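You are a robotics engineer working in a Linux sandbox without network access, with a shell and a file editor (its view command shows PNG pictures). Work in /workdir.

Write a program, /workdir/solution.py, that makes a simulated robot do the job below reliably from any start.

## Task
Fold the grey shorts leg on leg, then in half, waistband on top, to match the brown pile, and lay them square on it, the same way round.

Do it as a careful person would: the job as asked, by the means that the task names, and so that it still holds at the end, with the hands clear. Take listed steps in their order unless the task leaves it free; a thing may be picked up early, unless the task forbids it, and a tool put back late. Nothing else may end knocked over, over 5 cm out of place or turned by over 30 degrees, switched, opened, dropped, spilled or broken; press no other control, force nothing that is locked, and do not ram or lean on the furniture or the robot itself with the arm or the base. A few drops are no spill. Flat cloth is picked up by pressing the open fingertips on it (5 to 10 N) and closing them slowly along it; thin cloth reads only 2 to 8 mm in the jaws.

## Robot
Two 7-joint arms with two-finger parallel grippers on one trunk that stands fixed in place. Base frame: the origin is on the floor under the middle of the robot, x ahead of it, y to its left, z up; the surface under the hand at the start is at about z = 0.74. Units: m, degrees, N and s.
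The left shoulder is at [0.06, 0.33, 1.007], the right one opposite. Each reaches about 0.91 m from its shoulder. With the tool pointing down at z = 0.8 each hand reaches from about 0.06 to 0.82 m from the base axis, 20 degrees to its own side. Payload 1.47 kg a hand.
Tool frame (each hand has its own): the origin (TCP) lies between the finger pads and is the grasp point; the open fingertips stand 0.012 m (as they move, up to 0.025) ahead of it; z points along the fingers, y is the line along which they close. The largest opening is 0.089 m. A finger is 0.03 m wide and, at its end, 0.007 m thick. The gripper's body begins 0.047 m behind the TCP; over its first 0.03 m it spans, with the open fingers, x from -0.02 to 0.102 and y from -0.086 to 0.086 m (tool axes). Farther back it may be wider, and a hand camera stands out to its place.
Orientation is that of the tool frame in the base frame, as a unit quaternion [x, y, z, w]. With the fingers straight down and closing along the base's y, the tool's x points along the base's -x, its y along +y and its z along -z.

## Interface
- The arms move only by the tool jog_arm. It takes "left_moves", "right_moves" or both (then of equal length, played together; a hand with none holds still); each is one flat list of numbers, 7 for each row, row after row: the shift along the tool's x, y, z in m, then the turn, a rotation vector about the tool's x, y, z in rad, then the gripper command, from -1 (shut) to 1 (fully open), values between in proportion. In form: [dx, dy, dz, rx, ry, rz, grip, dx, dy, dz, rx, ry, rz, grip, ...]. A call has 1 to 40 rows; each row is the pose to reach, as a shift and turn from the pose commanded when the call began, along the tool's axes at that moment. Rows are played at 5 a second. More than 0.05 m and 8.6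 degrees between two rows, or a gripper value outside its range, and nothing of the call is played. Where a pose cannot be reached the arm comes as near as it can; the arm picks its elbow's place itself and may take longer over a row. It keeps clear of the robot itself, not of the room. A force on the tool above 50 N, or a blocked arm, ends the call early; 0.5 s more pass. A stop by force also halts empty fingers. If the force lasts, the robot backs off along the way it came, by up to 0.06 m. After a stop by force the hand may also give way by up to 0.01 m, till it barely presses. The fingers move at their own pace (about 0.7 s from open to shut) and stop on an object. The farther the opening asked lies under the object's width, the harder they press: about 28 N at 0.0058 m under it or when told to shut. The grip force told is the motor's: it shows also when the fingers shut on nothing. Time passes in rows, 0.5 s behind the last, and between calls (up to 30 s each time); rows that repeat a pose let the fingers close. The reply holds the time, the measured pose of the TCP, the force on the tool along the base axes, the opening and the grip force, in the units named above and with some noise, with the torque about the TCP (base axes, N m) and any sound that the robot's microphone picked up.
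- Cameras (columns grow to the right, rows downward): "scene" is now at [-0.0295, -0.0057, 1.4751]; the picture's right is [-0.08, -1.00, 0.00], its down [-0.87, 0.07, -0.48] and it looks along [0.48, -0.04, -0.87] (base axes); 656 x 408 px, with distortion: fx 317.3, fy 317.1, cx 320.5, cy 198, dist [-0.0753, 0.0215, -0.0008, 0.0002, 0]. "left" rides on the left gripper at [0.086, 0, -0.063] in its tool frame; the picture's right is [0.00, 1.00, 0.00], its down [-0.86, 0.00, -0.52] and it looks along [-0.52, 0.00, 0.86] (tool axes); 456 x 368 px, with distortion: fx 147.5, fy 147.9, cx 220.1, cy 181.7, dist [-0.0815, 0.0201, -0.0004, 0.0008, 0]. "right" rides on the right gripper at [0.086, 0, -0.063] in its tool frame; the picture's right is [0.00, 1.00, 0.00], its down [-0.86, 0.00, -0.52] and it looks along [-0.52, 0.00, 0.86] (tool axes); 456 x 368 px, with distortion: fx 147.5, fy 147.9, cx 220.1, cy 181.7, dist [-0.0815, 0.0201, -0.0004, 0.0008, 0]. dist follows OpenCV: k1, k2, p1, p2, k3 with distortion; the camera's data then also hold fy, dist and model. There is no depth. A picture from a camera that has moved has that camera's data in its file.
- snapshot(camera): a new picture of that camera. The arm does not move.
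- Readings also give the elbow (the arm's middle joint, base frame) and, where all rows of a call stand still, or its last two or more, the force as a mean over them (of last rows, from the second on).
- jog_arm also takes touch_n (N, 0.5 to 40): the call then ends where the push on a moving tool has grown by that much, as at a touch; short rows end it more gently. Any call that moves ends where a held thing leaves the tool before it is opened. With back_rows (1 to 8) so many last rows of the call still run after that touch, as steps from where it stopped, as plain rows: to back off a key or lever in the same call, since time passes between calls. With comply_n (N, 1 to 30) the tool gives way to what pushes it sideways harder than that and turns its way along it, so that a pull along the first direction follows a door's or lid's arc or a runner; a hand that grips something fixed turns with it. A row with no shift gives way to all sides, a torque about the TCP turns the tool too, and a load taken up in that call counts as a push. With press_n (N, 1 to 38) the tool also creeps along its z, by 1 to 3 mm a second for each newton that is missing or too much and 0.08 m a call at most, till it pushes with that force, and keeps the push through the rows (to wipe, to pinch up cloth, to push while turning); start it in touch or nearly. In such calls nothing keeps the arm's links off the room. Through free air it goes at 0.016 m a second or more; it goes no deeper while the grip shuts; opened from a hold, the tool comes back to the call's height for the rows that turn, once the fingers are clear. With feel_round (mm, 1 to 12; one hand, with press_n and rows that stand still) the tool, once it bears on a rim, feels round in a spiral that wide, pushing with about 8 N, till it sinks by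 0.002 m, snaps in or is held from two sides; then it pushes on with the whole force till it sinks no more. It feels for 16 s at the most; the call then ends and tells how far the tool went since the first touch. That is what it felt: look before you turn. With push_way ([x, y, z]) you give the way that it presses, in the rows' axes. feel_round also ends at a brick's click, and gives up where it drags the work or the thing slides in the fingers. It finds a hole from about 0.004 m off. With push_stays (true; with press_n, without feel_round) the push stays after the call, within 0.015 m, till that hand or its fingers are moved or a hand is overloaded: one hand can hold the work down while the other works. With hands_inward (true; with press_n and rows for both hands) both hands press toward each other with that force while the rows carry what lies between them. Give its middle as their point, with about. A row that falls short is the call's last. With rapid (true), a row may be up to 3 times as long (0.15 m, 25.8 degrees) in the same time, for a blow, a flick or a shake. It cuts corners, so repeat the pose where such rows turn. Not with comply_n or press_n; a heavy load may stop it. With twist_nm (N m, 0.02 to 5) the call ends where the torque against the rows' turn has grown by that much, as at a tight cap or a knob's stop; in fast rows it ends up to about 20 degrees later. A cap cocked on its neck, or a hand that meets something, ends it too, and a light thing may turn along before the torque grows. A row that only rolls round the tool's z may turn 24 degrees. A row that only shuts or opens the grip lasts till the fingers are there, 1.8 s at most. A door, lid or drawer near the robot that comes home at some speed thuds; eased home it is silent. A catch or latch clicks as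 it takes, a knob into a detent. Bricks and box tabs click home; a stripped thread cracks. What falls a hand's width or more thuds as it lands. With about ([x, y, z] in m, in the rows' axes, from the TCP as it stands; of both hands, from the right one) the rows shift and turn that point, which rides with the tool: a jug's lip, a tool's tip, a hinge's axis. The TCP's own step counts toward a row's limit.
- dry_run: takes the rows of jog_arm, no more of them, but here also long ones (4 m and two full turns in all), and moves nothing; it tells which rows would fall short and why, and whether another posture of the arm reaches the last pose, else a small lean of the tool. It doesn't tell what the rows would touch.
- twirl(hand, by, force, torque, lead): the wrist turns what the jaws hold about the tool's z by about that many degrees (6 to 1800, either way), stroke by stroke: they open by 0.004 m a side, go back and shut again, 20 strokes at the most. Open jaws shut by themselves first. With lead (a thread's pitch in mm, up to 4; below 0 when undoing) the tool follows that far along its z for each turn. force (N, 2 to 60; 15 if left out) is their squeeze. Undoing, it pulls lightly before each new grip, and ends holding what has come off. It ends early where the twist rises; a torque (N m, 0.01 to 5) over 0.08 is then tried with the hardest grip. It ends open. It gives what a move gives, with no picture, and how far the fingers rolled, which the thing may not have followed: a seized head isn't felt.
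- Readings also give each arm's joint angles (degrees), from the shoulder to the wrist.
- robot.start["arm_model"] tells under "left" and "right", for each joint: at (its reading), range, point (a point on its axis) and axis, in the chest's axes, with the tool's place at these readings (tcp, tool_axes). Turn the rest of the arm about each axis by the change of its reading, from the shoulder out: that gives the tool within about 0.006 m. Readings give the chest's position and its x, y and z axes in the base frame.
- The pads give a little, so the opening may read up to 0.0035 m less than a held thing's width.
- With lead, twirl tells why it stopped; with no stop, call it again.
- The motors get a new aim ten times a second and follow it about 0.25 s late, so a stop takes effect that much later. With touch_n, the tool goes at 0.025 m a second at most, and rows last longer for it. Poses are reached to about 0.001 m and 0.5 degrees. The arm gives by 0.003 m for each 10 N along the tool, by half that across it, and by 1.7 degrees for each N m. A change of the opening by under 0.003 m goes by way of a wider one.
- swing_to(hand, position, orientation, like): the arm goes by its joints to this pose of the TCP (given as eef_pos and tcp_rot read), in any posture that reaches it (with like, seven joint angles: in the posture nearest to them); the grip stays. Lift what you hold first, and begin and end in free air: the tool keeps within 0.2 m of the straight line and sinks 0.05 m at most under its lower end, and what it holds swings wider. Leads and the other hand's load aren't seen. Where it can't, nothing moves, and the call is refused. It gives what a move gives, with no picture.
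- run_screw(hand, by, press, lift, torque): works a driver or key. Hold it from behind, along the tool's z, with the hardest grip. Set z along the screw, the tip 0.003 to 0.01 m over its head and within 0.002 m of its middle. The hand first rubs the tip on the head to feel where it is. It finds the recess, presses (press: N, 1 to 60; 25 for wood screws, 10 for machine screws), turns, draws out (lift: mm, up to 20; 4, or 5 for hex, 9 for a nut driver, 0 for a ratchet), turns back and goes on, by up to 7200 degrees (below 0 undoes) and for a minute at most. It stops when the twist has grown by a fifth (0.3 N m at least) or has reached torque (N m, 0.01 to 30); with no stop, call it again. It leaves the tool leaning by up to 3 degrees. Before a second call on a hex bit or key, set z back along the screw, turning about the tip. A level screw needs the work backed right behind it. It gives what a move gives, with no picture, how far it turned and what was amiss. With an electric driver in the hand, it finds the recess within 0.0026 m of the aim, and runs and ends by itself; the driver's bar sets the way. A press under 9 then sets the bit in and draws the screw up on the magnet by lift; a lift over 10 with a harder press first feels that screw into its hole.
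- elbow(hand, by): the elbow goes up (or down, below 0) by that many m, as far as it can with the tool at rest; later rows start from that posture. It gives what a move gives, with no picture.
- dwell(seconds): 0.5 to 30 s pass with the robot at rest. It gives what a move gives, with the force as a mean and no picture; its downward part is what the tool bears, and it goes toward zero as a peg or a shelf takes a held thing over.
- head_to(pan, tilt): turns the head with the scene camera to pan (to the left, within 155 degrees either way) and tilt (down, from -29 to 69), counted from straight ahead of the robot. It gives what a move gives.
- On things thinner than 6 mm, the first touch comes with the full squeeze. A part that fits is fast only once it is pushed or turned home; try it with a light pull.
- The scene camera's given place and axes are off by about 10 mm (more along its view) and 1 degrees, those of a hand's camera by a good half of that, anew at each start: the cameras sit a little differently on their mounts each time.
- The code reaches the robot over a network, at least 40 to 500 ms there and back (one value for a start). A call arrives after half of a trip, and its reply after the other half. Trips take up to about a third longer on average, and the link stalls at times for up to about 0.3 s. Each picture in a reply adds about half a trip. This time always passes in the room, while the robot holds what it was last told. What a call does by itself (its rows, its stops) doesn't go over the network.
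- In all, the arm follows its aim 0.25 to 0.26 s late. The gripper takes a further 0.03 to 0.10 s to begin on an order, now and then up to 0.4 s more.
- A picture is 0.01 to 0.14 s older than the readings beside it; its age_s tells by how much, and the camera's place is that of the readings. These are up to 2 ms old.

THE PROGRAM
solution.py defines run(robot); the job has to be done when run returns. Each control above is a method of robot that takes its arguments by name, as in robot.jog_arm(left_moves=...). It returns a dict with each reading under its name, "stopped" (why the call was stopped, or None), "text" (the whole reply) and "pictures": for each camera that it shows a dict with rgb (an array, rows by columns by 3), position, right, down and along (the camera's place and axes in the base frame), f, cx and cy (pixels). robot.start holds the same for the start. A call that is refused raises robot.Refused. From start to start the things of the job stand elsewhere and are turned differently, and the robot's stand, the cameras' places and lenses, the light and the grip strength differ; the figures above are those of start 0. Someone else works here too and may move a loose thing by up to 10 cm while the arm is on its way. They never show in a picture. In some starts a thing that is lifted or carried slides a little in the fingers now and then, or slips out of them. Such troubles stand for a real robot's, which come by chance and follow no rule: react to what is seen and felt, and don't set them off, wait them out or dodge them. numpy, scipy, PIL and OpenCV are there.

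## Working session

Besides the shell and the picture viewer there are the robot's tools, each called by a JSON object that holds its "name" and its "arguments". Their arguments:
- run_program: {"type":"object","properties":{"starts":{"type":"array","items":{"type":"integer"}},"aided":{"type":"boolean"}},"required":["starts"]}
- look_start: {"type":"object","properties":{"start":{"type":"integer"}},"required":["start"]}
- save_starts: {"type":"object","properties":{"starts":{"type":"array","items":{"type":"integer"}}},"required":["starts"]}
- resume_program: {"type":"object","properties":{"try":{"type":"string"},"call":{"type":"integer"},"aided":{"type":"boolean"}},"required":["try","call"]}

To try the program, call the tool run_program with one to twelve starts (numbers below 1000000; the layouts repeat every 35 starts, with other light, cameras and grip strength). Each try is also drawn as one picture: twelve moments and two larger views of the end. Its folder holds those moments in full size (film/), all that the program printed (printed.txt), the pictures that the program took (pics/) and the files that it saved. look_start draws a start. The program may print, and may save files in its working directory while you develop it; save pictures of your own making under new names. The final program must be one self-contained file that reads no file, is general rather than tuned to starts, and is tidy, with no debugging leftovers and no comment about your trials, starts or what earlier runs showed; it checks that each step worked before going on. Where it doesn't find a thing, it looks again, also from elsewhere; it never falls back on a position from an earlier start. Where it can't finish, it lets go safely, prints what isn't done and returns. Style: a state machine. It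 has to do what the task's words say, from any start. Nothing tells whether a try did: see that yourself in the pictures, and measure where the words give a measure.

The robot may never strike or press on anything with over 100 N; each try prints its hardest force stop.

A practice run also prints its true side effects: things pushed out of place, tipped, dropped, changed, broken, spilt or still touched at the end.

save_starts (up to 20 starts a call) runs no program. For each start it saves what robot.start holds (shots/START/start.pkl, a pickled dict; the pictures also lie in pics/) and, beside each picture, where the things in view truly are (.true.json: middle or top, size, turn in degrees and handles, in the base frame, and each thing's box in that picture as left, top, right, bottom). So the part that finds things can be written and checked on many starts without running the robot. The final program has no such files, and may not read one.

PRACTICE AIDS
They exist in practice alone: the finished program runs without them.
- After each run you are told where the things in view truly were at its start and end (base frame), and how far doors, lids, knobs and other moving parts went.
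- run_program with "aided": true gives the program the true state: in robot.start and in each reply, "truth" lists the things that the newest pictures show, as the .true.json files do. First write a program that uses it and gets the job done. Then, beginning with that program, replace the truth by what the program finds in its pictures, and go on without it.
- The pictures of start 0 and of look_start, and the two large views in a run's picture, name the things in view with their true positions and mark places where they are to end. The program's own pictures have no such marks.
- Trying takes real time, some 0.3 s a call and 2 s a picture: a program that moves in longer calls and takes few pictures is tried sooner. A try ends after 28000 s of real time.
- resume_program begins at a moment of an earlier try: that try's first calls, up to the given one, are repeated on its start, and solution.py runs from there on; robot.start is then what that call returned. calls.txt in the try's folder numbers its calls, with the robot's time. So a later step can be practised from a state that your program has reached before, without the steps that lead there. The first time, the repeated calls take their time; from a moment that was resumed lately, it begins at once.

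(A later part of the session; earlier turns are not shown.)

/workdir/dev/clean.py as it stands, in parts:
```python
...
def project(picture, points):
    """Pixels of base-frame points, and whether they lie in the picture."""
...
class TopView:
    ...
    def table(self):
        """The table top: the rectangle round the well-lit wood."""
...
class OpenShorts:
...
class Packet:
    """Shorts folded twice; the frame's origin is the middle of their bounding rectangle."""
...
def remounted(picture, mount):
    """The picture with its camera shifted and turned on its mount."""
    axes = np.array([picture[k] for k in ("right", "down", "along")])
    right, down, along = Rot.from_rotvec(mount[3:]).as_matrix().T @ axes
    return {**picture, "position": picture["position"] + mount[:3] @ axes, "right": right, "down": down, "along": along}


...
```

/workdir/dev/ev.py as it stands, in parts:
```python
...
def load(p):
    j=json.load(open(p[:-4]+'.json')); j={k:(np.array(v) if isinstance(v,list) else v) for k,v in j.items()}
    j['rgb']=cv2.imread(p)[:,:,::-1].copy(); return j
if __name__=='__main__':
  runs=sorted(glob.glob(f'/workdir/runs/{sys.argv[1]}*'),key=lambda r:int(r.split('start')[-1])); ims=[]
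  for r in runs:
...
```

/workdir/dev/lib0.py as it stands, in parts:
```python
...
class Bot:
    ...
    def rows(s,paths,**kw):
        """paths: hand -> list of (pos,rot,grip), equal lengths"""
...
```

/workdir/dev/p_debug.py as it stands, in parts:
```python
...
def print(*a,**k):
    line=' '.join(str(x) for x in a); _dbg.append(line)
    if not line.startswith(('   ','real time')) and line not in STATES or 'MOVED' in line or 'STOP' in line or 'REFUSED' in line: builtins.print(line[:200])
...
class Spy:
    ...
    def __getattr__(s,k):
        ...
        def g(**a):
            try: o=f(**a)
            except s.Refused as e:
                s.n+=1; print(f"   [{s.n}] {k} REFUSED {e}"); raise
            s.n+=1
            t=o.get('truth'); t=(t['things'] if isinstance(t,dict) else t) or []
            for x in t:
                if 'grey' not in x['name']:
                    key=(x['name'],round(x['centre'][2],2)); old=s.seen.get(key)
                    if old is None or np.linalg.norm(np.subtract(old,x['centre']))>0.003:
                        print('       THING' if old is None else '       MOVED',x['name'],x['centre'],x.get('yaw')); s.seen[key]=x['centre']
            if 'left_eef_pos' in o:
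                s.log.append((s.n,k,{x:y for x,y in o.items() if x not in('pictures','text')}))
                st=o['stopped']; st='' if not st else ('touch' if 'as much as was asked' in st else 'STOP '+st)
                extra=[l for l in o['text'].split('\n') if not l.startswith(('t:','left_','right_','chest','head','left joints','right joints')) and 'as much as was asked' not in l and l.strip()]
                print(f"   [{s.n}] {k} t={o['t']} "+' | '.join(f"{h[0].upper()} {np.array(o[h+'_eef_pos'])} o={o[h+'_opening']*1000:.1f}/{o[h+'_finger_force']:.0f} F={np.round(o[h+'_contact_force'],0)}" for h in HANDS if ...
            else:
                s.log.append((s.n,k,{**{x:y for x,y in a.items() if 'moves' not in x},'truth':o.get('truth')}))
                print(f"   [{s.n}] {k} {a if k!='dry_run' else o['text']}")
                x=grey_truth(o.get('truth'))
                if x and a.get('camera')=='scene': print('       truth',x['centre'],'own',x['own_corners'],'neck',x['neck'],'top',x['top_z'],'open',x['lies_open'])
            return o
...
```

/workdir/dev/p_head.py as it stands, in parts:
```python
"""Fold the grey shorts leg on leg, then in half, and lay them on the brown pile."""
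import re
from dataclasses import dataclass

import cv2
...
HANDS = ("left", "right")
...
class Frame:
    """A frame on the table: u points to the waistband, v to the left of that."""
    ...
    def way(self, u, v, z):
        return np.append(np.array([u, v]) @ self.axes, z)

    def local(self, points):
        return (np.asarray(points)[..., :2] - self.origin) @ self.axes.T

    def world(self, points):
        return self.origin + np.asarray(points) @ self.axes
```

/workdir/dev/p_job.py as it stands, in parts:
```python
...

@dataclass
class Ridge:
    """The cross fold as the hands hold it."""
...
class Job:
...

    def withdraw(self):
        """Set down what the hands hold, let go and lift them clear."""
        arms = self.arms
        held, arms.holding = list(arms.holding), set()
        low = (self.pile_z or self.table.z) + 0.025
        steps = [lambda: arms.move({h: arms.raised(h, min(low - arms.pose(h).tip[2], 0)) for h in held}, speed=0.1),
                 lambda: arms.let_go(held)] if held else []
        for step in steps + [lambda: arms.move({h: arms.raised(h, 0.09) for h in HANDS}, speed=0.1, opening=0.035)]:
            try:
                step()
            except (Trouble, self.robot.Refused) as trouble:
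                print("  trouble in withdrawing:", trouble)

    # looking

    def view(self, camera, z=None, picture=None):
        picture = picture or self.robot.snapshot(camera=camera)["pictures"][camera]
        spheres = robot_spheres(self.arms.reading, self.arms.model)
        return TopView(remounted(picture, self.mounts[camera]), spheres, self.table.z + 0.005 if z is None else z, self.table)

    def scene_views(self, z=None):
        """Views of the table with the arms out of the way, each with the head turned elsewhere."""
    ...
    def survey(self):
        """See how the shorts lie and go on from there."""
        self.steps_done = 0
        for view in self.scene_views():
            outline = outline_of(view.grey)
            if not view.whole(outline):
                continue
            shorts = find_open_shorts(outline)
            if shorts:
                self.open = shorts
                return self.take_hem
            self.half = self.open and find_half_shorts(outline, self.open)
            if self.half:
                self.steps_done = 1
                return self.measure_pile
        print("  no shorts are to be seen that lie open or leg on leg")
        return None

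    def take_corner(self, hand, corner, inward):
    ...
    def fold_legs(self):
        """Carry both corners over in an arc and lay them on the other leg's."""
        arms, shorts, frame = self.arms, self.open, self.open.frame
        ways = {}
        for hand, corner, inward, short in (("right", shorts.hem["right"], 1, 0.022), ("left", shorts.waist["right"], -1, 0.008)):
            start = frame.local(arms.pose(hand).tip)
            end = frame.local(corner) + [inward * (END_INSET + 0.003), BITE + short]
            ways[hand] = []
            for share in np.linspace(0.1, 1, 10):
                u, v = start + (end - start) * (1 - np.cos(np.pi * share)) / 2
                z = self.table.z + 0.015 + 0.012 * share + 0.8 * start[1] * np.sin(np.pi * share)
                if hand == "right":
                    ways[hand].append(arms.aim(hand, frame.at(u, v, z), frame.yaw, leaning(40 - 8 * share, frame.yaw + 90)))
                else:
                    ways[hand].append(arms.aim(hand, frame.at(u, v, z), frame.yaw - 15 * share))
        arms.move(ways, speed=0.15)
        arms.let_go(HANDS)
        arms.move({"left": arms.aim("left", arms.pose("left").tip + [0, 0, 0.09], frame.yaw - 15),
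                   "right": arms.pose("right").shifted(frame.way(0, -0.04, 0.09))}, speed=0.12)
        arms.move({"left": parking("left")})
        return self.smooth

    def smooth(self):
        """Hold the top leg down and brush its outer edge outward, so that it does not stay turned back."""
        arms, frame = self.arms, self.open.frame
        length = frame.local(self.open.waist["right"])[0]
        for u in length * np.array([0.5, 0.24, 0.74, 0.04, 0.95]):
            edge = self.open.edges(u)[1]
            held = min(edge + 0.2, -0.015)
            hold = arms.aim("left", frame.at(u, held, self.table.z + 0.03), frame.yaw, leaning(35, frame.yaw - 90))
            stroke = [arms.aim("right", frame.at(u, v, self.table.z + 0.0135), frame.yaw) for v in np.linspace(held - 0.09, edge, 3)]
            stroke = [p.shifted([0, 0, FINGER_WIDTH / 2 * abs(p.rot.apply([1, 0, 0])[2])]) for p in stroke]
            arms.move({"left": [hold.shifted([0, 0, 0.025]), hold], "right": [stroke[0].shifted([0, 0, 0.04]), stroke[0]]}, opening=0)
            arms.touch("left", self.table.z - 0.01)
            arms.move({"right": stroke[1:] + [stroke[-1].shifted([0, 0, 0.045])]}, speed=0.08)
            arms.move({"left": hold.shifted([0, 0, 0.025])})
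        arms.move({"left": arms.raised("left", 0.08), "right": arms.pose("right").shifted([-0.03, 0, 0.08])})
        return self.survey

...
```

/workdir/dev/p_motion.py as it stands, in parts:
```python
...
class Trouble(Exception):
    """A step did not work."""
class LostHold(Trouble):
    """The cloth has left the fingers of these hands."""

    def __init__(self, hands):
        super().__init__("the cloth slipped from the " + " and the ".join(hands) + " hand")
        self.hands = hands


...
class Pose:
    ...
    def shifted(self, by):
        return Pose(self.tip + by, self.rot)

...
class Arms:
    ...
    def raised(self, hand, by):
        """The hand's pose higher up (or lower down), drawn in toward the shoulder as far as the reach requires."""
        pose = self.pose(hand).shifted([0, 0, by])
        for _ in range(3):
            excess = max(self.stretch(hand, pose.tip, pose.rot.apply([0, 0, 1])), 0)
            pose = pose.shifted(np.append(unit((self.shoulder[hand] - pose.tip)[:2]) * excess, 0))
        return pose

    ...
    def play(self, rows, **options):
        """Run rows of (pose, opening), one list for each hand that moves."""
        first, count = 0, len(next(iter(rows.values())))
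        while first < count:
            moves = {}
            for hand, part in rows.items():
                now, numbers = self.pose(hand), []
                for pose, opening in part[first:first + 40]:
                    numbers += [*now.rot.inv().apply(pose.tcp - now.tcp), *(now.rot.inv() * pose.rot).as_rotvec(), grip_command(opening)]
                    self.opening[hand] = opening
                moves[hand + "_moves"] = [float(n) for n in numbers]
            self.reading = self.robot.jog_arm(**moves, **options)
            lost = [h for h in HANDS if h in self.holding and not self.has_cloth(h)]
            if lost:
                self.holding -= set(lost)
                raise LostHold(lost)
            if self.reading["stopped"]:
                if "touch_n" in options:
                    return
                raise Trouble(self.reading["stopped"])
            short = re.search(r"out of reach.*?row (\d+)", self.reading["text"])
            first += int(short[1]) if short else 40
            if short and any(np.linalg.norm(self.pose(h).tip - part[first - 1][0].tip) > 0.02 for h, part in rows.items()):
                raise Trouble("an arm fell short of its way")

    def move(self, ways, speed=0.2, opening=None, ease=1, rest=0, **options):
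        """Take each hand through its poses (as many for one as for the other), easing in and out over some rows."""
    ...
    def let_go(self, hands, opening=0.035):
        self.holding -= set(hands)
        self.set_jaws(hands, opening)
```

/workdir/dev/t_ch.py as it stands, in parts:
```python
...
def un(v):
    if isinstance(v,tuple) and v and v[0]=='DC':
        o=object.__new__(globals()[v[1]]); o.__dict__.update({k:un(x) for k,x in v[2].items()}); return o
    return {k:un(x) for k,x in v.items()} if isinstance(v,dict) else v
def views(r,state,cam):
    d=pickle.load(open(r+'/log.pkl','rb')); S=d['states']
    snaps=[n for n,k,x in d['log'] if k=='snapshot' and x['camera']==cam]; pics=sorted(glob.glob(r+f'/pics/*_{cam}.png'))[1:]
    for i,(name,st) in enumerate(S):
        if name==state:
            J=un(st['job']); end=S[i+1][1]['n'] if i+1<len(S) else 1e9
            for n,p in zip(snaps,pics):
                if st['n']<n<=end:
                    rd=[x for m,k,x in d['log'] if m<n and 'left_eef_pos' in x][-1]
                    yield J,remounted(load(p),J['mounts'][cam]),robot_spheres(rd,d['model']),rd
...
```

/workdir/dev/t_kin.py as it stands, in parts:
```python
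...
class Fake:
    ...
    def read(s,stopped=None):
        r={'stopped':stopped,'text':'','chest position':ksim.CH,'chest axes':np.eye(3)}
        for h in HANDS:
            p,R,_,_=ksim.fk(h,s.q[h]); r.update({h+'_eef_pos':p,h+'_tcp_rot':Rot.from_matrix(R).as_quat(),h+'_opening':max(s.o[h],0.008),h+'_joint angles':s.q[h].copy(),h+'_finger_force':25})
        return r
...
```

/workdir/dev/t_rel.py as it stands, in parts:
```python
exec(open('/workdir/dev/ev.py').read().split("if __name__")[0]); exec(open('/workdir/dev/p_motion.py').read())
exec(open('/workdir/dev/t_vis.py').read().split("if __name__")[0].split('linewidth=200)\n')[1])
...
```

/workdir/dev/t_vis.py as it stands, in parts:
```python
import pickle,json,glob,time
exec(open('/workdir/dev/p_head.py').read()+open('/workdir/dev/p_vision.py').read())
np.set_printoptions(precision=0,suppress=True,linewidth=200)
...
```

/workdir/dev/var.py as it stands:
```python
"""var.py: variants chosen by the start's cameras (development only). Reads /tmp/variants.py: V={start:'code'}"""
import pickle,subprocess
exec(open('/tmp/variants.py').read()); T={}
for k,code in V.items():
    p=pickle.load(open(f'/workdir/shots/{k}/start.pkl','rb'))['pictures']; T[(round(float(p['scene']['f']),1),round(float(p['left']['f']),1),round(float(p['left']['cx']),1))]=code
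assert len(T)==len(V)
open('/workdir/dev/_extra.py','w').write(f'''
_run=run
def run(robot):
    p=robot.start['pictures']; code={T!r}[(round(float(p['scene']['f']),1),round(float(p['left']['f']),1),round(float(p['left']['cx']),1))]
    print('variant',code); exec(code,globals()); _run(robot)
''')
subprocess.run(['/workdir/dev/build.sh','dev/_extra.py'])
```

```bash
cd /workdir; cut -c1-200 runs/016_start89/debug.txt | grep -v "snapshot\|THING\|head_to" | sed -n '2,9p;22,30p;40,70p'; python3 - <<'EOF'
import cv2,glob,numpy as np
r='/workdir/runs/016_start89'
S=sorted(glob.glob(r+'/pics/*_scene.png')); R=sorted(glob.glob(r+'/pics/*_right.png')); print([x[-13:] for x in S+R])
crop=lambda p:cv2.resize(cv2.imread(p)[30:330,250:650],(440,330),interpolation=cv2.INTER_CUBIC)
rs=lambda p:cv2.resize(cv2.imread(p),(440,330),interpolation=cv2.INTER_CUBIC)
ims=[crop(S[-5]),crop(S[-2]),crop(S[-1]),rs(R[-3]),rs(R[-2]),rs(R[-1])]
cv2.imwrite('/workdir/out/s.png',np.vstack([np.hstack(ims[:3]),np.hstack(ims[3:])]))
EOF
```

```text
   [33] jog_arm t=81.0 L [ 0.511 -0.138  0.79 ] o=0.0/21 F=[ 0.  1. -0.] | R [ 0.522 -0.246  0.778] o=0.0/22 F=[ 1.  1. -0.] 
   [34] jog_arm t=84.2 L [ 0.512 -0.14   0.767] o=0.0/21 F=[-0.  0.  2.] touch
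   [35] jog_arm t=87.1 R [ 0.528 -0.357  0.824] o=0.0/22 F=[-0. -0.  0.] 
   [36] jog_arm t=88.4 L [ 0.513 -0.142  0.815] o=0.0/21 F=[ 0. -0.  0.] 
   [37] jog_arm t=90.2 L [ 0.394 -0.178  0.792] o=0.0/20 F=[ 0. -2.  1.] | R [ 0.4   -0.282  0.778] o=0.0/22 F=[-0.  1. -0.] 
   [38] jog_arm t=93.4 L [ 0.394 -0.18   0.767] o=0.0/21 F=[0. 0. 1.] touch
   [39] jog_arm t=96.3 R [ 0.407 -0.392  0.824] o=0.0/21 F=[ 0. -0.  0.] 
   [40] jog_arm t=97.6 L [ 0.393 -0.178  0.815] o=0.0/21 F=[ 1. -0.  0.] 
   [53] jog_arm t=130.3 L [ 0.723 -0.067  0.893] o=0.0/20 F=[-0.  1. -0.] | R [ 0.706 -0.259  0.904] o=0.0/22 F=[-1.  0.  1.] 
survey
   [54] swing_to t=133.1 L [0.52  0.27  1.105] o=0.0/21 F=[0. 0. 1.] | R [ 0.706 -0.259  0.904] o=0.0/22 F=[-0.  0. -0.] 
   [55] swing_to t=136.1 L [0.52  0.27  1.105] o=0.0/20 F=[ 0. -0.  1.] | R [ 0.52  -0.27   1.105] o=0.0/22 F=[ 0. -0.  0.] 
       truth [0.511, -0.22, 0.746] own [[0.304, -0.406, 0.759], [0.29, -0.415, 0.742], [0.758, -0.254, 0.744], [0.741, -0.25, 0.764]] neck [0.739, -0.064, 0.753] top 0.769 open 0.5
    open Frame(origin=array([ 0.272, -0.096]), yaw=3.831207807591568) {'left': array([0.25 , 0.215]), 'right': array([ 0.294, -0.408])} {'left': array([0.739, 0.126]), 'right': array([ 0.76 , -0.255])
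    half Frame(origin=array([ 0.741, -0.066]), yaw=np.float64(5.805880726880454)) 0.47709882205516063
measure_pile
       truth [0.511, -0.22, 0.746] own [[0.304, -0.406, 0.759], [0.29, -0.415, 0.742], [0.758, -0.254, 0.744], [0.741, -0.25, 0.764]] neck [0.739, -0.064, 0.753] top 0.769 open 0.5
   [69] swing_to t=159.9 L [0.52  0.269 1.105] o=0.0/21 F=[0. 1. 0.] | R [ 0.501 -0.331  0.924] o=88.9/0 F=[ 1. -0. -0.] 
   [70] swing_to t=162.3 L [ 0.478 -0.106  0.919] o=0.0/20 F=[ 0. -0. -1.] | R [ 0.501 -0.331  0.924] o=88.9/0 F=[-0. -0.  1.] 
   [71] jog_arm t=164.8 L [ 0.479 -0.106  0.794] o=85.7/0 F=[-0. -0. -1.] | R [ 0.5   -0.331  0.8  ] o=84.9/0 F=[ 1. -1. -0.] 
       truth [0.511, -0.22, 0.746] own [[0.304, -0.406, 0.759], [0.29, -0.415, 0.742], [0.758, -0.254, 0.744], [0.741, -0.25, 0.764]] neck [0.739, -0.064, 0.753] top 0.769 open 0.5
   [73] jog_arm t=169.1 L [ 0.478 -0.106  0.765] o=85.7/0 F=[-1.  0.  2.] touch
   [74] jog_arm t=174.0 R [ 0.5   -0.33   0.759] o=84.9/0 F=[1. 0. 2.] touch
   [75] jog_arm t=180.7 L [ 0.48  -0.106  0.773] o=15.4/8 F=[ 1. -1.  9.] | R [ 0.5  -0.33  0.77] o=14.5/5 F=[-1.  0.  7.] 
   [76] jog_arm t=182.3 L [ 0.48  -0.107  0.773] o=12.2/27 F=[ 1. -1.  9.] | R [ 0.5  -0.33  0.77] o=7.9/26 F=[1. 1. 6.] 
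lift
   [77] jog_arm t=186.0 L [ 0.48  -0.106  1.057] o=11.3/23 F=[-1. -1. -1.] | R [ 0.501 -0.331  1.065] o=7.7/26 F=[-1. -0. -1.] 
carry
   [78] jog_arm t=191.3 L [ 0.56  -0.416  1.043] o=11.3/24 F=[-0.  0. -0.] | R [ 0.601 -0.62   1.124] o=7.7/26 F=[ 0.  0. -2.] 
       truth [0.595, -0.555, 0.979] own [[0.601, -0.716, 0.947], [0.633, -0.732, 0.931], [0.633, -0.648, 0.86], [0.66, -0.63, 0.884]] neck [0.654, -0.477, 0.823] top 1.135 open 0.1
  relocated [-0.001 -0.   ] 0.0 0.0 tilt 18.5
lay
   [81] jog_arm t=199.2 L [ 0.381 -0.454  0.813] o=11.3/24 F=[ 1. -0.  2.] | R [ 0.337 -0.676  0.818] o=7.7/26 F=[-0. -1. -0.] 
       truth [0.446, -0.587, 0.784] own [[0.45, -0.744, 0.773], [0.499, -0.764, 0.763], [0.586, -0.672, 0.771], [0.573, -0.666, 0.795]] neck [0.617, -0.486, 0.79] top 0.83 open 0.29
   [83] jog_arm t=200.7 L [ 0.381 -0.454  0.813] o=30.5/0 F=[ 0. -0.  1.] | R [ 0.337 -0.676  0.818] o=29.6/0 F=[-1.  1.  0.] 
   [84] jog_arm t=202.7 L [ 0.345 -0.449  0.852] o=30.5/0 F=[-1.  0. -0.] | R [ 0.302 -0.669  0.858] o=29.6/0 F=[ 0. -1. -0.] 
   [85] jog_arm t=204.6 L [ 0.385 -0.389  0.952] o=30.5/0 F=[ 0. -0. -0.] | R [ 0.362 -0.672  0.958] o=29.6/0 F=[ 0. -1. -0.] 
   [86] swing_to t=206.8 L [0.52  0.27  1.105] o=30.5/0 F=[ 1.  1. -0.] | R [ 0.362 -0.672  0.958] o=29.6/0 F=[-0. -1.  0.] 
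inspect
   [87] swing_to t=208.8 L [0.52  0.27  1.105] o=30.5/0 F=[-0.  1. -0.] | R [ 0.373 -0.589  1.082] o=29.6/0 F=[ 0.  0. -1.] 
   [88] jog_arm t=210.1 R [ 0.374 -0.59   1.081] o=88.4/0 F=[-1.  1. -0.] 
  0.281 x 0.298 m on a pile of 0.273 x 0.302 m, 2 mm along, 1 mm across, turned by -0 degrees
   [90] swing_to t=212.0 L [0.52  0.27  1.105] o=30.5/0 F=[ 1.  0. -1.] | R [ 0.52  -0.269  1.105] o=88.4/0 F=[ 0. -0.  0.] 
Done.
real time 488.87469577789307
['076_scene.png', '078_scene.png', '093_scene.png', '102_scene.png', '105_scene.png', '081_right.png', '088_right.png', '103_right.png', '113_right.png']
```

View /workdir/out/s.png

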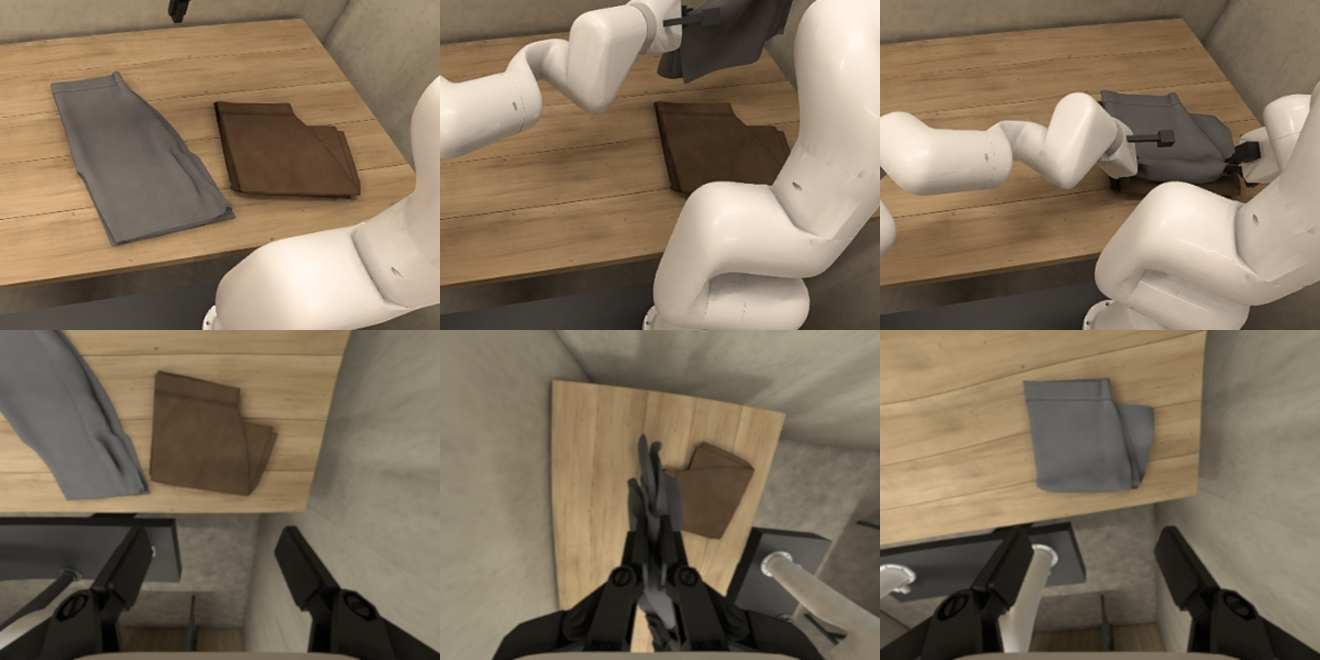

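```bash
cd /workdir; python3 - <<'EOF'
p='/workdir/dev/p_head.py'; s=open(p).read()
s=s.replace("import re\n","import re\nfrom contextlib import suppress\n"); open(p,'w').write(s)
p='/workdir/dev/p_motion.py'; s=open(p).read()
a=s.index('    """The cloth has left the fingers of these hands."""'); b=s.index('@dataclass\nclass Pose')
s=s[:a]+'    """The cloth has left a hand."""\n\n\n'+s[b:]
s=s.replace('raise LostHold(lost)','raise LostHold("the cloth has left the " + " and the ".join(lost) + " hand")')
open(p,'w').write(s)
p='/workdir/dev/p_job.py'; s=open(p).read()
a=s.index('    def withdraw('); b=s.index('    # looking')
s=s[:a]+'''    def withdraw(self):
        """Set down what the hands hold, let go and lift them clear."""
        arms, troubles = self.arms, (Trouble, self.robot.Refused)
        held, arms.holding = list(arms.holding), set()
        low = (self.pile_z or self.table.z) + 0.025
        if held:
            with suppress(*troubles):
                arms.move({h: arms.raised(h, min(low - arms.pose(h).tip[2], 0)) for h in held}, speed=0.1)
            with suppress(*troubles):
                arms.let_go(held)
        with suppress(*troubles):
            arms.move({h: arms.raised(h, max(low + 0.1 - arms.pose(h).tip[2], 0)) for h in HANDS}, speed=0.1)

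'''+s[b:]
s=s.replace('''        print("  no shorts are to be seen that lie open or leg on leg")
        return None
''','''        print("  no shorts are to be seen that lie open or leg on leg")
        return self.inspect if self.ridge else None
''')
s=s.replace('''            ways[hand] = []
            for share in np.linspace(0.1, 1, 10):
                u, v = start''','''            ways[hand] = [arms.pose(hand)]
            for share in np.linspace(0.1, 1, 10):
                u, v = start''')
s=s.replace('''        arms.move(ways, speed=0.15)
        arms.let_go(HANDS)
''','''        try:
            arms.move(ways, speed=0.15)
        except LostHold:
            self.end_arc(ways)
        arms.let_go(HANDS)
''')
s=s.replace('''    def smooth(self):''','''    def end_arc(self, ways):
        """After a slip: finish the arc if the dropped corner is well past the middle, else lay the other one back."""
        arms = self.arms
        reached = np.argmin([np.linalg.norm(pose.tip - arms.pose("right").tip) for pose in ways["right"]])
        if reached > 0.6 * len(ways["right"]):
            arms.move({h: way[reached:] for h, way in ways.items()}, speed=0.15)
        else:
            arms.move({h: way[reached::-1] for h, way in ways.items()}, speed=0.15)
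            raise Trouble("a corner slipped out of the fingers")

    def smooth(self):''')
open(p,'w').write(s)
EOF
cat > dev/faults.py <<'EOF'

def slip(state,hand,share):
    f=getattr(Job,state); play=Arms.play; flag={'on':False,'done':False}
    def g(self):
        flag['on']=not flag['done']; return f(self)
    g.__name__=state; setattr(Job,state,g)
    def p(self,rows,**o):
        if not flag['on']: return play(self,rows,**o)
        flag['on']=False; flag['done']=True; k=int(len(rows[hand])*share)
        play(self,{h:r[:k] for h,r in rows.items()},**o); print('FAULT slip')
        pose=self.pose(hand); play(self,{hand:[(pose,0.04)]*3+[(pose.shifted([0,0,0.02]),0.04)]*3+[(pose,0)]*5})
        play(self,{h:r[k:] for h,r in rows.items()},**o)
    Arms.play=p
def once(state,change):
    f=getattr(Job,state); flag={'done':False}
    def g(self):
        if not flag['done']: flag['done']=True; change(self); print('FAULT',state)
        return f(self)
    g.__name__=state; setattr(Job,state,g)
def pile_off(dx,dy,turn):
    def c(j):
        p=j.pile; F=Frame(p.frame.origin+[dx,dy],p.frame.yaw+turn); j.pile=Packet(F,F.world(p.frame.local(p.outline)),p.length,p.width)
    once('carry',c)
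def open_off(state,dx,dy):
    def c(j):
        o=j.open; d=np.array([dx,dy]); j.open=OpenShorts(Frame(o.frame.origin+d,o.frame.yaw),o.outline+d,{h:o.hem[h]+d for h in HANDS},{h:o.waist[h]+d for h in HANDS})
    once(state,c)
def top_only():
    global BOTH_LEGS
    BOTH_LEGS=0.05; u=Arms.unpinch
    def g(self,*a):
        global BOTH_LEGS
        BOTH_LEGS=0.0058; u(self,*a)
    Arms.unpinch=g
def blind():
    def c(j):
        global HEAD_POSES
        HEAD_POSES=((70,40),)+HEAD_POSES[1:]
    once('survey',c)
EOF
sed -i "s|open('/workdir/dev/_extra.py','w').write(f'''|open('/workdir/dev/_extra.py','w').write(open('/workdir/dev/faults.py').read()+f'''|" dev/var.py
cat > /tmp/variants.py <<'EOF'
V={0:"slip('fold_legs','right',0.3)",1:"slip('fold_legs','right',0.72)",2:"slip('fold_legs','left',0.3)",3:"slip('fold_legs','left',0.72)",
 4:"pile_off(0.05,0.05,8)",6:"pile_off(-0.07,-0.03,-10)",7:"open_off('take_hem',0.03,0.05)",8:"slip('lift','right',0.35)",9:"top_only()",10:"blind()",25:"pass",5:"pass"}
EOF
python3 dev/var.py
```

```text
built
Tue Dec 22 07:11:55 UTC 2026
```

{"name": "run_program", "arguments": {"starts": [0,1,2,3,4,6,7,8,9,10,25,5], "aided": true}}

```text
start 0: the program ran to its end; ended at 69 s after 40 calls; force stops 0; side effects: none; picture: runs/017_start0/film.png
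truly, at the start (base frame, m): grey work shorts middle [0.503, 0.02, 0.743], its own corners (two of the hem, then the upper outer ends) [[0.244, 0.32, 0.746], [0.288, -0.313, 0.746], [0.758, -0.161, 0.747], [0.73, 0.231, 0.751]], the middle of its top edge [0.744, 0.037, 0.742], 100% lying open
truly, at the end (base frame, m): grey work shorts middle [0.515, 0.012, 0.745], its own corners (two of the hem, then the upper outer ends) [[0.298, 0.213, 0.763], [0.289, -0.313, 0.744], [0.759, -0.159, 0.745], [0.725, 0.211, 0.75]], the middle of its top edge [0.744, 0.038, 0.742], 88% lying open; folded brown shorts middle [0.417, -0.513, 0.764], turned -75.0 degrees; folded brown shorts middle [0.421, -0.506, 0.748], turned -78.0 degrees
variant slip('fold_legs','right',0.3)
FAULT slip
  trouble: a corner slipped out of the fingers
  no shorts are to be seen that lie open or leg on leg
Not done: fold the shorts leg on leg; fold them in half; lay them square on the pile

start 1: the program ran to its end; ended at 238 s after 94 calls; force stops 0; side effects: none; picture: runs/017_start1/film.png
truly, at the start (base frame, m): grey work shorts middle [0.503, 0.02, 0.743], its own corners (two of the hem, then the upper outer ends) [[0.244, 0.32, 0.746], [0.288, -0.313, 0.746], [0.758, -0.161, 0.747], [0.73, 0.231, 0.751]], the middle of its top edge [0.744, 0.037, 0.742], 100% lying open
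truly, at the end (base frame, m): grey work shorts middle [0.512, -0.098, 0.749], its own corners (two of the hem, then the upper outer ends) [[0.285, -0.071, 0.759], [0.319, -0.314, 0.742], [0.733, -0.168, 0.745], [0.717, -0.133, 0.778]], the middle of its top edge [0.721, 0.031, 0.744], 46% lying open; folded brown shorts middle [0.449, -0.547, 0.764], turned -70.0 degrees; folded brown shorts middle [0.452, -0.539, 0.748], turned -73.0 degrees
variant slip('fold_legs','right',0.72)
FAULT slip
  trouble: the pinch caught the top leg only
  no shorts are to be seen that lie open or leg on leg
Not done: fold the shorts leg on leg; fold them in half; lay them square on the pile

start 2: the program ran to its end; ended at 242 s after 115 calls; force stops 0; side effects: none; picture: runs/017_start2/film.png
truly, at the start (base frame, m): grey work shorts middle [0.553, 0.07, 0.743], its own corners (two of the hem, then the upper outer ends) [[0.294, 0.37, 0.746], [0.338, -0.263, 0.746], [0.808, -0.111, 0.747], [0.78, 0.281, 0.751]], the middle of its top edge [0.794, 0.087, 0.742], 100% lying open
truly, at the end (base frame, m): grey work shorts middle [0.58, -0.453, 0.782], its own corners (two of the hem, then the upper outer ends) [[0.63, -0.619, 0.774], [0.663, -0.621, 0.775], [0.739, -0.488, 0.773], [0.725, -0.499, 0.793]], the middle of its top edge [0.718, -0.315, 0.786], 31% lying open; folded brown shorts middle [0.588, -0.477, 0.764], turned -88.0 degrees; folded brown shorts middle [0.594, -0.47, 0.748], turned -91.0 degrees
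variant slip('fold_legs','left',0.3)
FAULT slip
  trouble: a corner slipped out of the fingers
  relocated [ 0.    -0.003] 0.0 0.0005 tilt 6.5
  0.279 x 0.311 m on a pile of 0.274 x 0.304 m, 3 mm along, 6 mm across, turned by 2 degrees
Done.

start 3: the program ran to its end; ended at 190 s after 88 calls; force stops 0; side effects: none; picture: runs/017_start3/film.png
truly, at the start (base frame, m): grey work shorts middle [0.503, 0.02, 0.743], its own corners (two of the hem, then the upper outer ends) [[0.244, 0.32, 0.746], [0.288, -0.313, 0.746], [0.758, -0.161, 0.747], [0.73, 0.231, 0.751]], the middle of its top edge [0.744, 0.037, 0.742], 100% lying open
truly, at the end (base frame, m): grey work shorts middle [0.495, -0.109, 0.749], its own corners (two of the hem, then the upper outer ends) [[0.313, -0.284, 0.759], [0.308, -0.316, 0.742], [0.733, -0.16, 0.745], [0.654, -0.041, 0.759]], the middle of its top edge [0.709, 0.014, 0.754], 47% lying open; folded brown shorts middle [0.495, -0.539, 0.764], turned -87.0 degrees; folded brown shorts middle [0.5, -0.532, 0.748], turned -90.0 degrees
variant slip('fold_legs','left',0.72)
FAULT slip
  trouble: the pinch caught the top leg only
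  no shorts are to be seen that lie open or leg on leg
Not done: fold the shorts leg on leg; fold them in half; lay them square on the pile

start 4: the program ran to its end; ended at 198 s after 91 calls; force stops 0; side effects: none; picture: runs/017_start4/film.png
truly, at the start (base frame, m): grey work shorts middle [0.503, 0.02, 0.743], its own corners (two of the hem, then the upper outer ends) [[0.244, 0.32, 0.746], [0.288, -0.313, 0.746], [0.758, -0.161, 0.747], [0.73, 0.231, 0.751]], the middle of its top edge [0.744, 0.037, 0.742], 100% lying open; folded brown shorts middle [0.496, -0.514, 0.764], turned -95.0 degrees; folded brown shorts middle [0.502, -0.508, 0.748], turned -98.0 degrees
truly, at the end (base frame, m): grey work shorts middle [0.495, -0.496, 0.784], its own corners (two of the hem, then the upper outer ends) [[0.528, -0.653, 0.773], [0.562, -0.674, 0.757], [0.644, -0.57, 0.773], [0.636, -0.553, 0.794]], the middle of its top edge [0.657, -0.374, 0.779], 32% lying open; folded brown shorts middle [0.495, -0.514, 0.764], turned -95.0 degrees; folded brown shorts middle [0.502, -0.508, 0.748], turned -98.0 degrees
variant pile_off(0.05,0.05,8)
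FAULT carry
  relocated [-0.05 -0.05] -7.5 0.0332 tilt 0.0
  the pile has been moved
  relocated [-0.002 -0.004] -1.5 0.0004 tilt 2.0
  0.272 x 0.309 m on a pile of 0.273 x 0.301 m, 6 mm along, -0 mm across, turned by -1 degrees
Done.

start 6: the program ran to its end; ended at 234 s after 97 calls; force stops 0; side effects: none; picture: runs/017_start6/film.png
truly, at the start (base frame, m): grey work shorts middle [0.553, 0.07, 0.743], its own corners (two of the hem, then the upper outer ends) [[0.293, 0.37, 0.746], [0.338, -0.263, 0.746], [0.808, -0.111, 0.747], [0.78, 0.281, 0.751]], the middle of its top edge [0.794, 0.087, 0.742], 100% lying open
truly, at the end (base frame, m): grey work shorts middle [0.535, -0.459, 0.784], its own corners (two of the hem, then the upper outer ends) [[0.554, -0.585, 0.776], [0.584, -0.602, 0.774], [0.685, -0.531, 0.763], [0.667, -0.516, 0.792]], the middle of its top edge [0.693, -0.334, 0.78], 30% lying open; folded brown shorts middle [0.533, -0.462, 0.764], turned -90.0 degrees; folded brown shorts middle [0.539, -0.456, 0.748], turned -93.0 degrees
variant pile_off(-0.07,-0.03,-10)
FAULT carry
  relocated [0.064 0.036] 10.5 0.0261 tilt 0.0
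  the pile has been moved
  relocated [-0.     0.004] 0.0 0.0003 tilt 0.0
  0.276 x 0.293 m on a pile of 0.274 x 0.303 m, 13 mm along, -7 mm across, turned by -3 degrees
Done.

start 7: the program ran to its end; ended at 259 s after 99 calls; force stops 0; side effects: none; picture: runs/017_start7/film.png
truly, at the start (base frame, m): grey work shorts middle [0.503, 0.02, 0.743], its own corners (two of the hem, then the upper outer ends) [[0.244, 0.32, 0.746], [0.288, -0.313, 0.746], [0.758, -0.161, 0.747], [0.73, 0.231, 0.751]], the middle of its top edge [0.744, 0.037, 0.742], 100% lying open
truly, at the end (base frame, m): grey work shorts middle [0.431, -0.508, 0.783], its own corners (two of the hem, then the upper outer ends) [[0.417, -0.658, 0.774], [0.488, -0.675, 0.756], [0.554, -0.612, 0.772], [0.549, -0.596, 0.793]], the middle of its top edge [0.607, -0.42, 0.778], 30% lying open; folded brown shorts middle [0.43, -0.524, 0.764], turned -102.0 degrees; folded brown shorts middle [0.437, -0.52, 0.748], turned -105.0 degrees
variant open_off('take_hem',0.03,0.05)
FAULT take_hem
  trouble: the shorts have been moved
  relocated [-0.001 -0.007] 0.0 0.0011 tilt 0.0
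  0.273 x 0.288 m on a pile of 0.272 x 0.301 m, 6 mm along, -0 mm across, turned by -1 degrees
Done.

start 8: the program ran to its end; ended at 205 s after 96 calls; force stops 0; side effects: none; picture: runs/017_start8/film.png
truly, at the start (base frame, m): grey work shorts middle [0.503, 0.02, 0.743], its own corners (two of the hem, then the upper outer ends) [[0.244, 0.32, 0.746], [0.288, -0.313, 0.746], [0.758, -0.161, 0.747], [0.73, 0.231, 0.751]], the middle of its top edge [0.744, 0.037, 0.742], 100% lying open; folded brown shorts middle [0.506, -0.485, 0.764], turned -91.0 degrees; folded brown shorts middle [0.511, -0.479, 0.748], turned -94.0 degrees
truly, at the end (base frame, m): grey work shorts middle [0.5, -0.107, 0.751], its own corners (two of the hem, then the upper outer ends) [[0.379, -0.278, 0.76], [0.372, -0.308, 0.743], [0.687, -0.164, 0.745], [0.678, -0.138, 0.761]], the middle of its top edge [0.679, 0.034, 0.743], 37% lying open; folded brown shorts middle [0.506, -0.485, 0.764], turned -91.0 degrees; folded brown shorts middle [0.511, -0.479, 0.748], turned -94.0 degrees
variant slip('lift','right',0.35)
FAULT slip
  trouble: the cloth has left the right hand
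  no shorts are to be seen that lie open or leg on leg
  0.317 x 0.311 m on a pile of 0.273 x 0.303 m, -9 mm along, 353 mm across, turned by 4 degrees
Not done: lay them square on the pile

start 9: the program ran to its end; ended at 328 s after 123 calls; force stops 0; side effects: none; picture: runs/017_start9/film.png
truly, at the start (base frame, m): grey work shorts middle [0.503, 0.07, 0.743], its own corners (two of the hem, then the upper outer ends) [[0.244, 0.37, 0.746], [0.288, -0.263, 0.746], [0.758, -0.111, 0.747], [0.73, 0.281, 0.751]], the middle of its top edge [0.744, 0.087, 0.742], 100% lying open
truly, at the end (base frame, m): grey work shorts middle [0.381, -0.477, 0.786], its own corners (two of the hem, then the upper outer ends) [[0.424, -0.613, 0.773], [0.488, -0.636, 0.771], [0.533, -0.519, 0.776], [0.542, -0.489, 0.793]], the middle of its top edge [0.51, -0.323, 0.777], 31% lying open; folded brown shorts middle [0.416, -0.488, 0.764], turned -76.0 degrees; folded brown shorts middle [0.42, -0.481, 0.748], turned -78.0 degrees
variant top_only()
  trouble: the pinch caught the top leg only
  relocated [ 0.002 -0.006] 0.0 0.0015 tilt 0.0
  0.282 x 0.307 m on a pile of 0.272 x 0.302 m, -16 mm along, -1 mm across, turned by -4 degrees
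Done.

start 10: the program ran to its end; ended at 224 s after 94 calls; force stops 0; side effects: none; picture: runs/017_start10/film.png
truly, at the start (base frame, m): grey work shorts middle [0.503, 0.02, 0.743], its own corners (two of the hem, then the upper outer ends) [[0.244, 0.32, 0.746], [0.288, -0.313, 0.746], [0.758, -0.161, 0.747], [0.73, 0.231, 0.751]], the middle of its top edge [0.744, 0.037, 0.742], 100% lying open; folded brown shorts middle [0.473, -0.492, 0.764], turned -83.0 degrees; folded brown shorts middle [0.477, -0.486, 0.748], turned -86.0 degrees
truly, at the end (base frame, m): grey work shorts middle [0.451, -0.471, 0.783], its own corners (two of the hem, then the upper outer ends) [[0.504, -0.6, 0.773], [0.55, -0.638, 0.768], [0.609, -0.518, 0.778], [0.599, -0.489, 0.796]], the middle of its top edge [0.586, -0.326, 0.774], 32% lying open; folded brown shorts middle [0.473, -0.492, 0.764], turned -83.0 degrees; folded brown shorts middle [0.477, -0.486, 0.748], turned -86.0 degrees
variant blind()
FAULT survey
  relocated [ 0.    -0.004] 0.0 0.0009 tilt 0.0
  0.273 x 0.310 m on a pile of 0.271 x 0.300 m, -7 mm along, 1 mm across, turned by -0 degrees
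Done.

start 25: the program ran to its end; ended at 203 s after 90 calls; force stops 0; side effects: none; picture: runs/017_start25/film.png
truly, at the start (base frame, m): grey work shorts middle [0.503, 0.02, 0.743], its own corners (two of the hem, then the upper outer ends) [[0.244, 0.32, 0.746], [0.288, -0.313, 0.746], [0.758, -0.161, 0.747], [0.73, 0.231, 0.751]], the middle of its top edge [0.744, 0.037, 0.742], 100% lying open; folded brown shorts middle [0.472, -0.528, 0.764], turned -107.0 degrees
truly, at the end (base frame, m): grey work shorts middle [0.469, -0.509, 0.783], its own corners (two of the hem, then the upper outer ends) [[0.449, -0.669, 0.773], [0.492, -0.698, 0.768], [0.6, -0.619, 0.774], [0.598, -0.592, 0.794]], the middle of its top edge [0.658, -0.43, 0.776], 32% lying open; folded brown shorts middle [0.472, -0.528, 0.764], turned -107.0 degrees; folded brown shorts middle [0.479, -0.524, 0.748], turned -110.0 degrees
variant pass
  relocated [ 0.001 -0.005] 0.0 0.0007 tilt 13.0
  0.282 x 0.311 m on a pile of 0.273 x 0.302 m, 3 mm along, -2 mm across, turned by -1 degrees
Done.

start 5: the program ran to its end; ended at 189 s after 88 calls; force stops 0; side effects: none; picture: runs/017_start5/film.png
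truly, at the start (base frame, m): grey work shorts middle [0.503, 0.02, 0.743], its own corners (two of the hem, then the upper outer ends) [[0.244, 0.32, 0.746], [0.288, -0.313, 0.746], [0.758, -0.161, 0.747], [0.73, 0.231, 0.751]], the middle of its top edge [0.744, 0.037, 0.742], 100% lying open; folded brown shorts middle [0.522, -0.528, 0.764], turned -95.0 degrees; folded brown shorts middle [0.528, -0.522, 0.748], turned -97.0 degrees
truly, at the end (base frame, m): grey work shorts middle [0.521, -0.503, 0.782], its own corners (two of the hem, then the upper outer ends) [[0.54, -0.649, 0.773], [0.585, -0.686, 0.758], [0.669, -0.579, 0.776], [0.656, -0.55, 0.795]], the middle of its top edge [0.678, -0.382, 0.774], 33% lying open; folded brown shorts middle [0.522, -0.528, 0.764], turned -95.0 degrees; folded brown shorts middle [0.528, -0.522, 0.748], turned -97.0 degrees
variant pass
  relocated [ 0.002 -0.002] 1.5 0.0008 tilt 8.5
  0.280 x 0.318 m on a pile of 0.272 x 0.303 m, 4 mm along, 3 mm across, turned by 0 degrees
Done.
```

```bash
cd /workdir; cat > dev/half.py <<'EOF'
"""half.py PREFIX: the shorts after the first fold (rectified scene view) and the true corner gaps."""
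from t_ch import *
ims=[]
for r in sorted(glob.glob(f'/workdir/runs/{sys.argv[1]}*'),key=lambda r:int(r.split('start')[-1])):
    d=pickle.load(open(r+'/log.pkl','rb')); S=d['states']; names=[n for n,_ in S]
    k=[i for i,n in enumerate(names) if n=='survey']; k=[i for i in k if i and names[i-1]=='smooth'] or k[-1:]
    n0=S[k[0]][1]['n']; J=un(S[k[0]][1]['job'])
    snaps=[(n,x) for n,kk,x in d['log'] if kk=='snapshot' and x['camera']=='scene']; pics=sorted(glob.glob(r+'/pics/*_scene.png'))[1:]
    (n,x),p=[(s,p) for s,p in zip(snaps,pics) if s[0]>n0][0]
    pic=remounted(load(p),J['mounts']['scene']); F=J['open'].frame
    U,V=np.meshgrid(np.linspace(0.53,-0.04,380),np.linspace(0.05,-0.37,280) if names[k[0]-1]=='smooth' else np.linspace(0.37,-0.37,280),indexing='ij')
    c,w,_=project(pic,np.dstack([F.world(np.dstack([U,V])),np.full(U.shape,0.746)]))
    im=cv2.remap(pic['rgb'],c.astype(np.float32),w.astype(np.float32),cv2.INTER_CUBIC)[:,:,::-1]; im=np.clip(im*(125/np.median(im[150:250,90:150])),0,255).astype(np.uint8)
    cv2.putText(im,r.split('start')[-1],(4,14),0,0.5,(0,0,255),1); ims.append(im)
    t=x.get('truth')
    if t:
        g=[y for y in (t['things'] if isinstance(t,dict) else t) if 'grey' in y['name']][0]; c=np.array(g['own_corners'])
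        print(r.split('start')[-1],'hem',np.round((F.local(c[0])-F.local(c[1]))*1000),c[0,2],'waist',np.round((F.local(c[3])-F.local(c[2]))*1000),'neck v',round(F.local(g['neck'])[1]*1000))
ims+=[ims[0]*0]*(-len(ims)%4)
cv2.imwrite('/workdir/out/h.png',np.vstack([np.hstack(ims[i:i+4]) for i in range(0,len(ims),4)]))
EOF
cd dev; python3 half.py 015; echo; python3 half.py 017; python3 ev.py 017
```

```text
89 hem [24. -5.] 0.745 waist [ -4. -61.] neck v -76
95 hem [5. 6.] 0.761 waist [-13.  -9.] neck v -10
124 hem [5. 8.] 0.749 waist [-12.   5.] neck v -6
130 hem [10. 17.] 0.759 waist [-12.  14.] neck v -1
159 hem [ 8. 11.] 0.757 waist [-12.  -0.] neck v -11
165 hem [6. 9.] 0.752 waist [-9. 12.] neck v -6
194 hem [6. 7.] 0.755 waist [-15.  11.] neck v -10
200 hem [ 4. 11.] 0.761 waist [-11.  -1.] neck v -10
229 hem [ 2. 10.] 0.747 waist [-14.   6.] neck v -6
264 hem [ 7. 16.] 0.76 waist [-12.   6.] neck v -8
299 hem [ 4. 20.] 0.76 waist [-13.  10.] neck v -2
334 hem [ 8. 22.] 0.762 waist [-10.  10.] neck v -5

0 hem [ 44. 524.] 0.763 waist [ -9. 371.] neck v 3
1 hem [ -4. 246.] 0.759 waist [-18.  40.] neck v 8
2 hem [2. 1.] 0.759 waist [-25.  -6.] neck v -9
3 hem [14. 30.] 0.759 waist [-77. 127.] neck v -23
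4 hem [ 5. 21.] 0.762 waist [-6. 17.] neck v 1
5 hem [ 8. 43.] 0.75 waist [-11.  34.] neck v 1
6 hem [ 1. 16.] 0.758 waist [-16.  19.] neck v 5
7 hem [ 8. 12.] 0.76 waist [-10.  11.] neck v 5
8 hem [ 6. 27.] 0.76 waist [-7. 32.] neck v 1
9 hem [11. 26.] 0.759 waist [-10.  25.] neck v 3
10 hem [ 3. 39.] 0.753 waist [-13.  28.] neck v 4
25 hem [ 9. 24.] 0.761 waist [-10.  26.] neck v 2/workdir/dev/half.py:13: RuntimeWarning: divide by zero encountered in scalar divide
  im=cv2.remap(pic['rgb'],c.astype(np.float32),w.astype(np.float32),cv2.INTER_CUBIC)[:,:,::-1]; im=np.clip(im*(125/np.median(im[150:250,90:150])),0,255).astype(np.uint8)
/workdir/dev/half.py:13: RuntimeWarning: invalid value encountered in multiply
  im=cv2.remap(pic['rgb'],c.astype(np.float32),w.astype(np.float32),cv2.INTER_CUBIC)[:,:,::-1]; im=np.clip(im*(125/np.median(im[150:250,90:150])),0,255).astype(np.uint8)
/workdir/dev/half.py:13: RuntimeWarning: invalid value encountered in cast
  im=cv2.remap(pic['rgb'],c.astype(np.float32),w.astype(np.float32),cv2.INTER_CUBIC)[:,:,::-1]; im=np.clip(im*(125/np.median(im[150:250,90:150])),0,255).astype(np.uint8)
```

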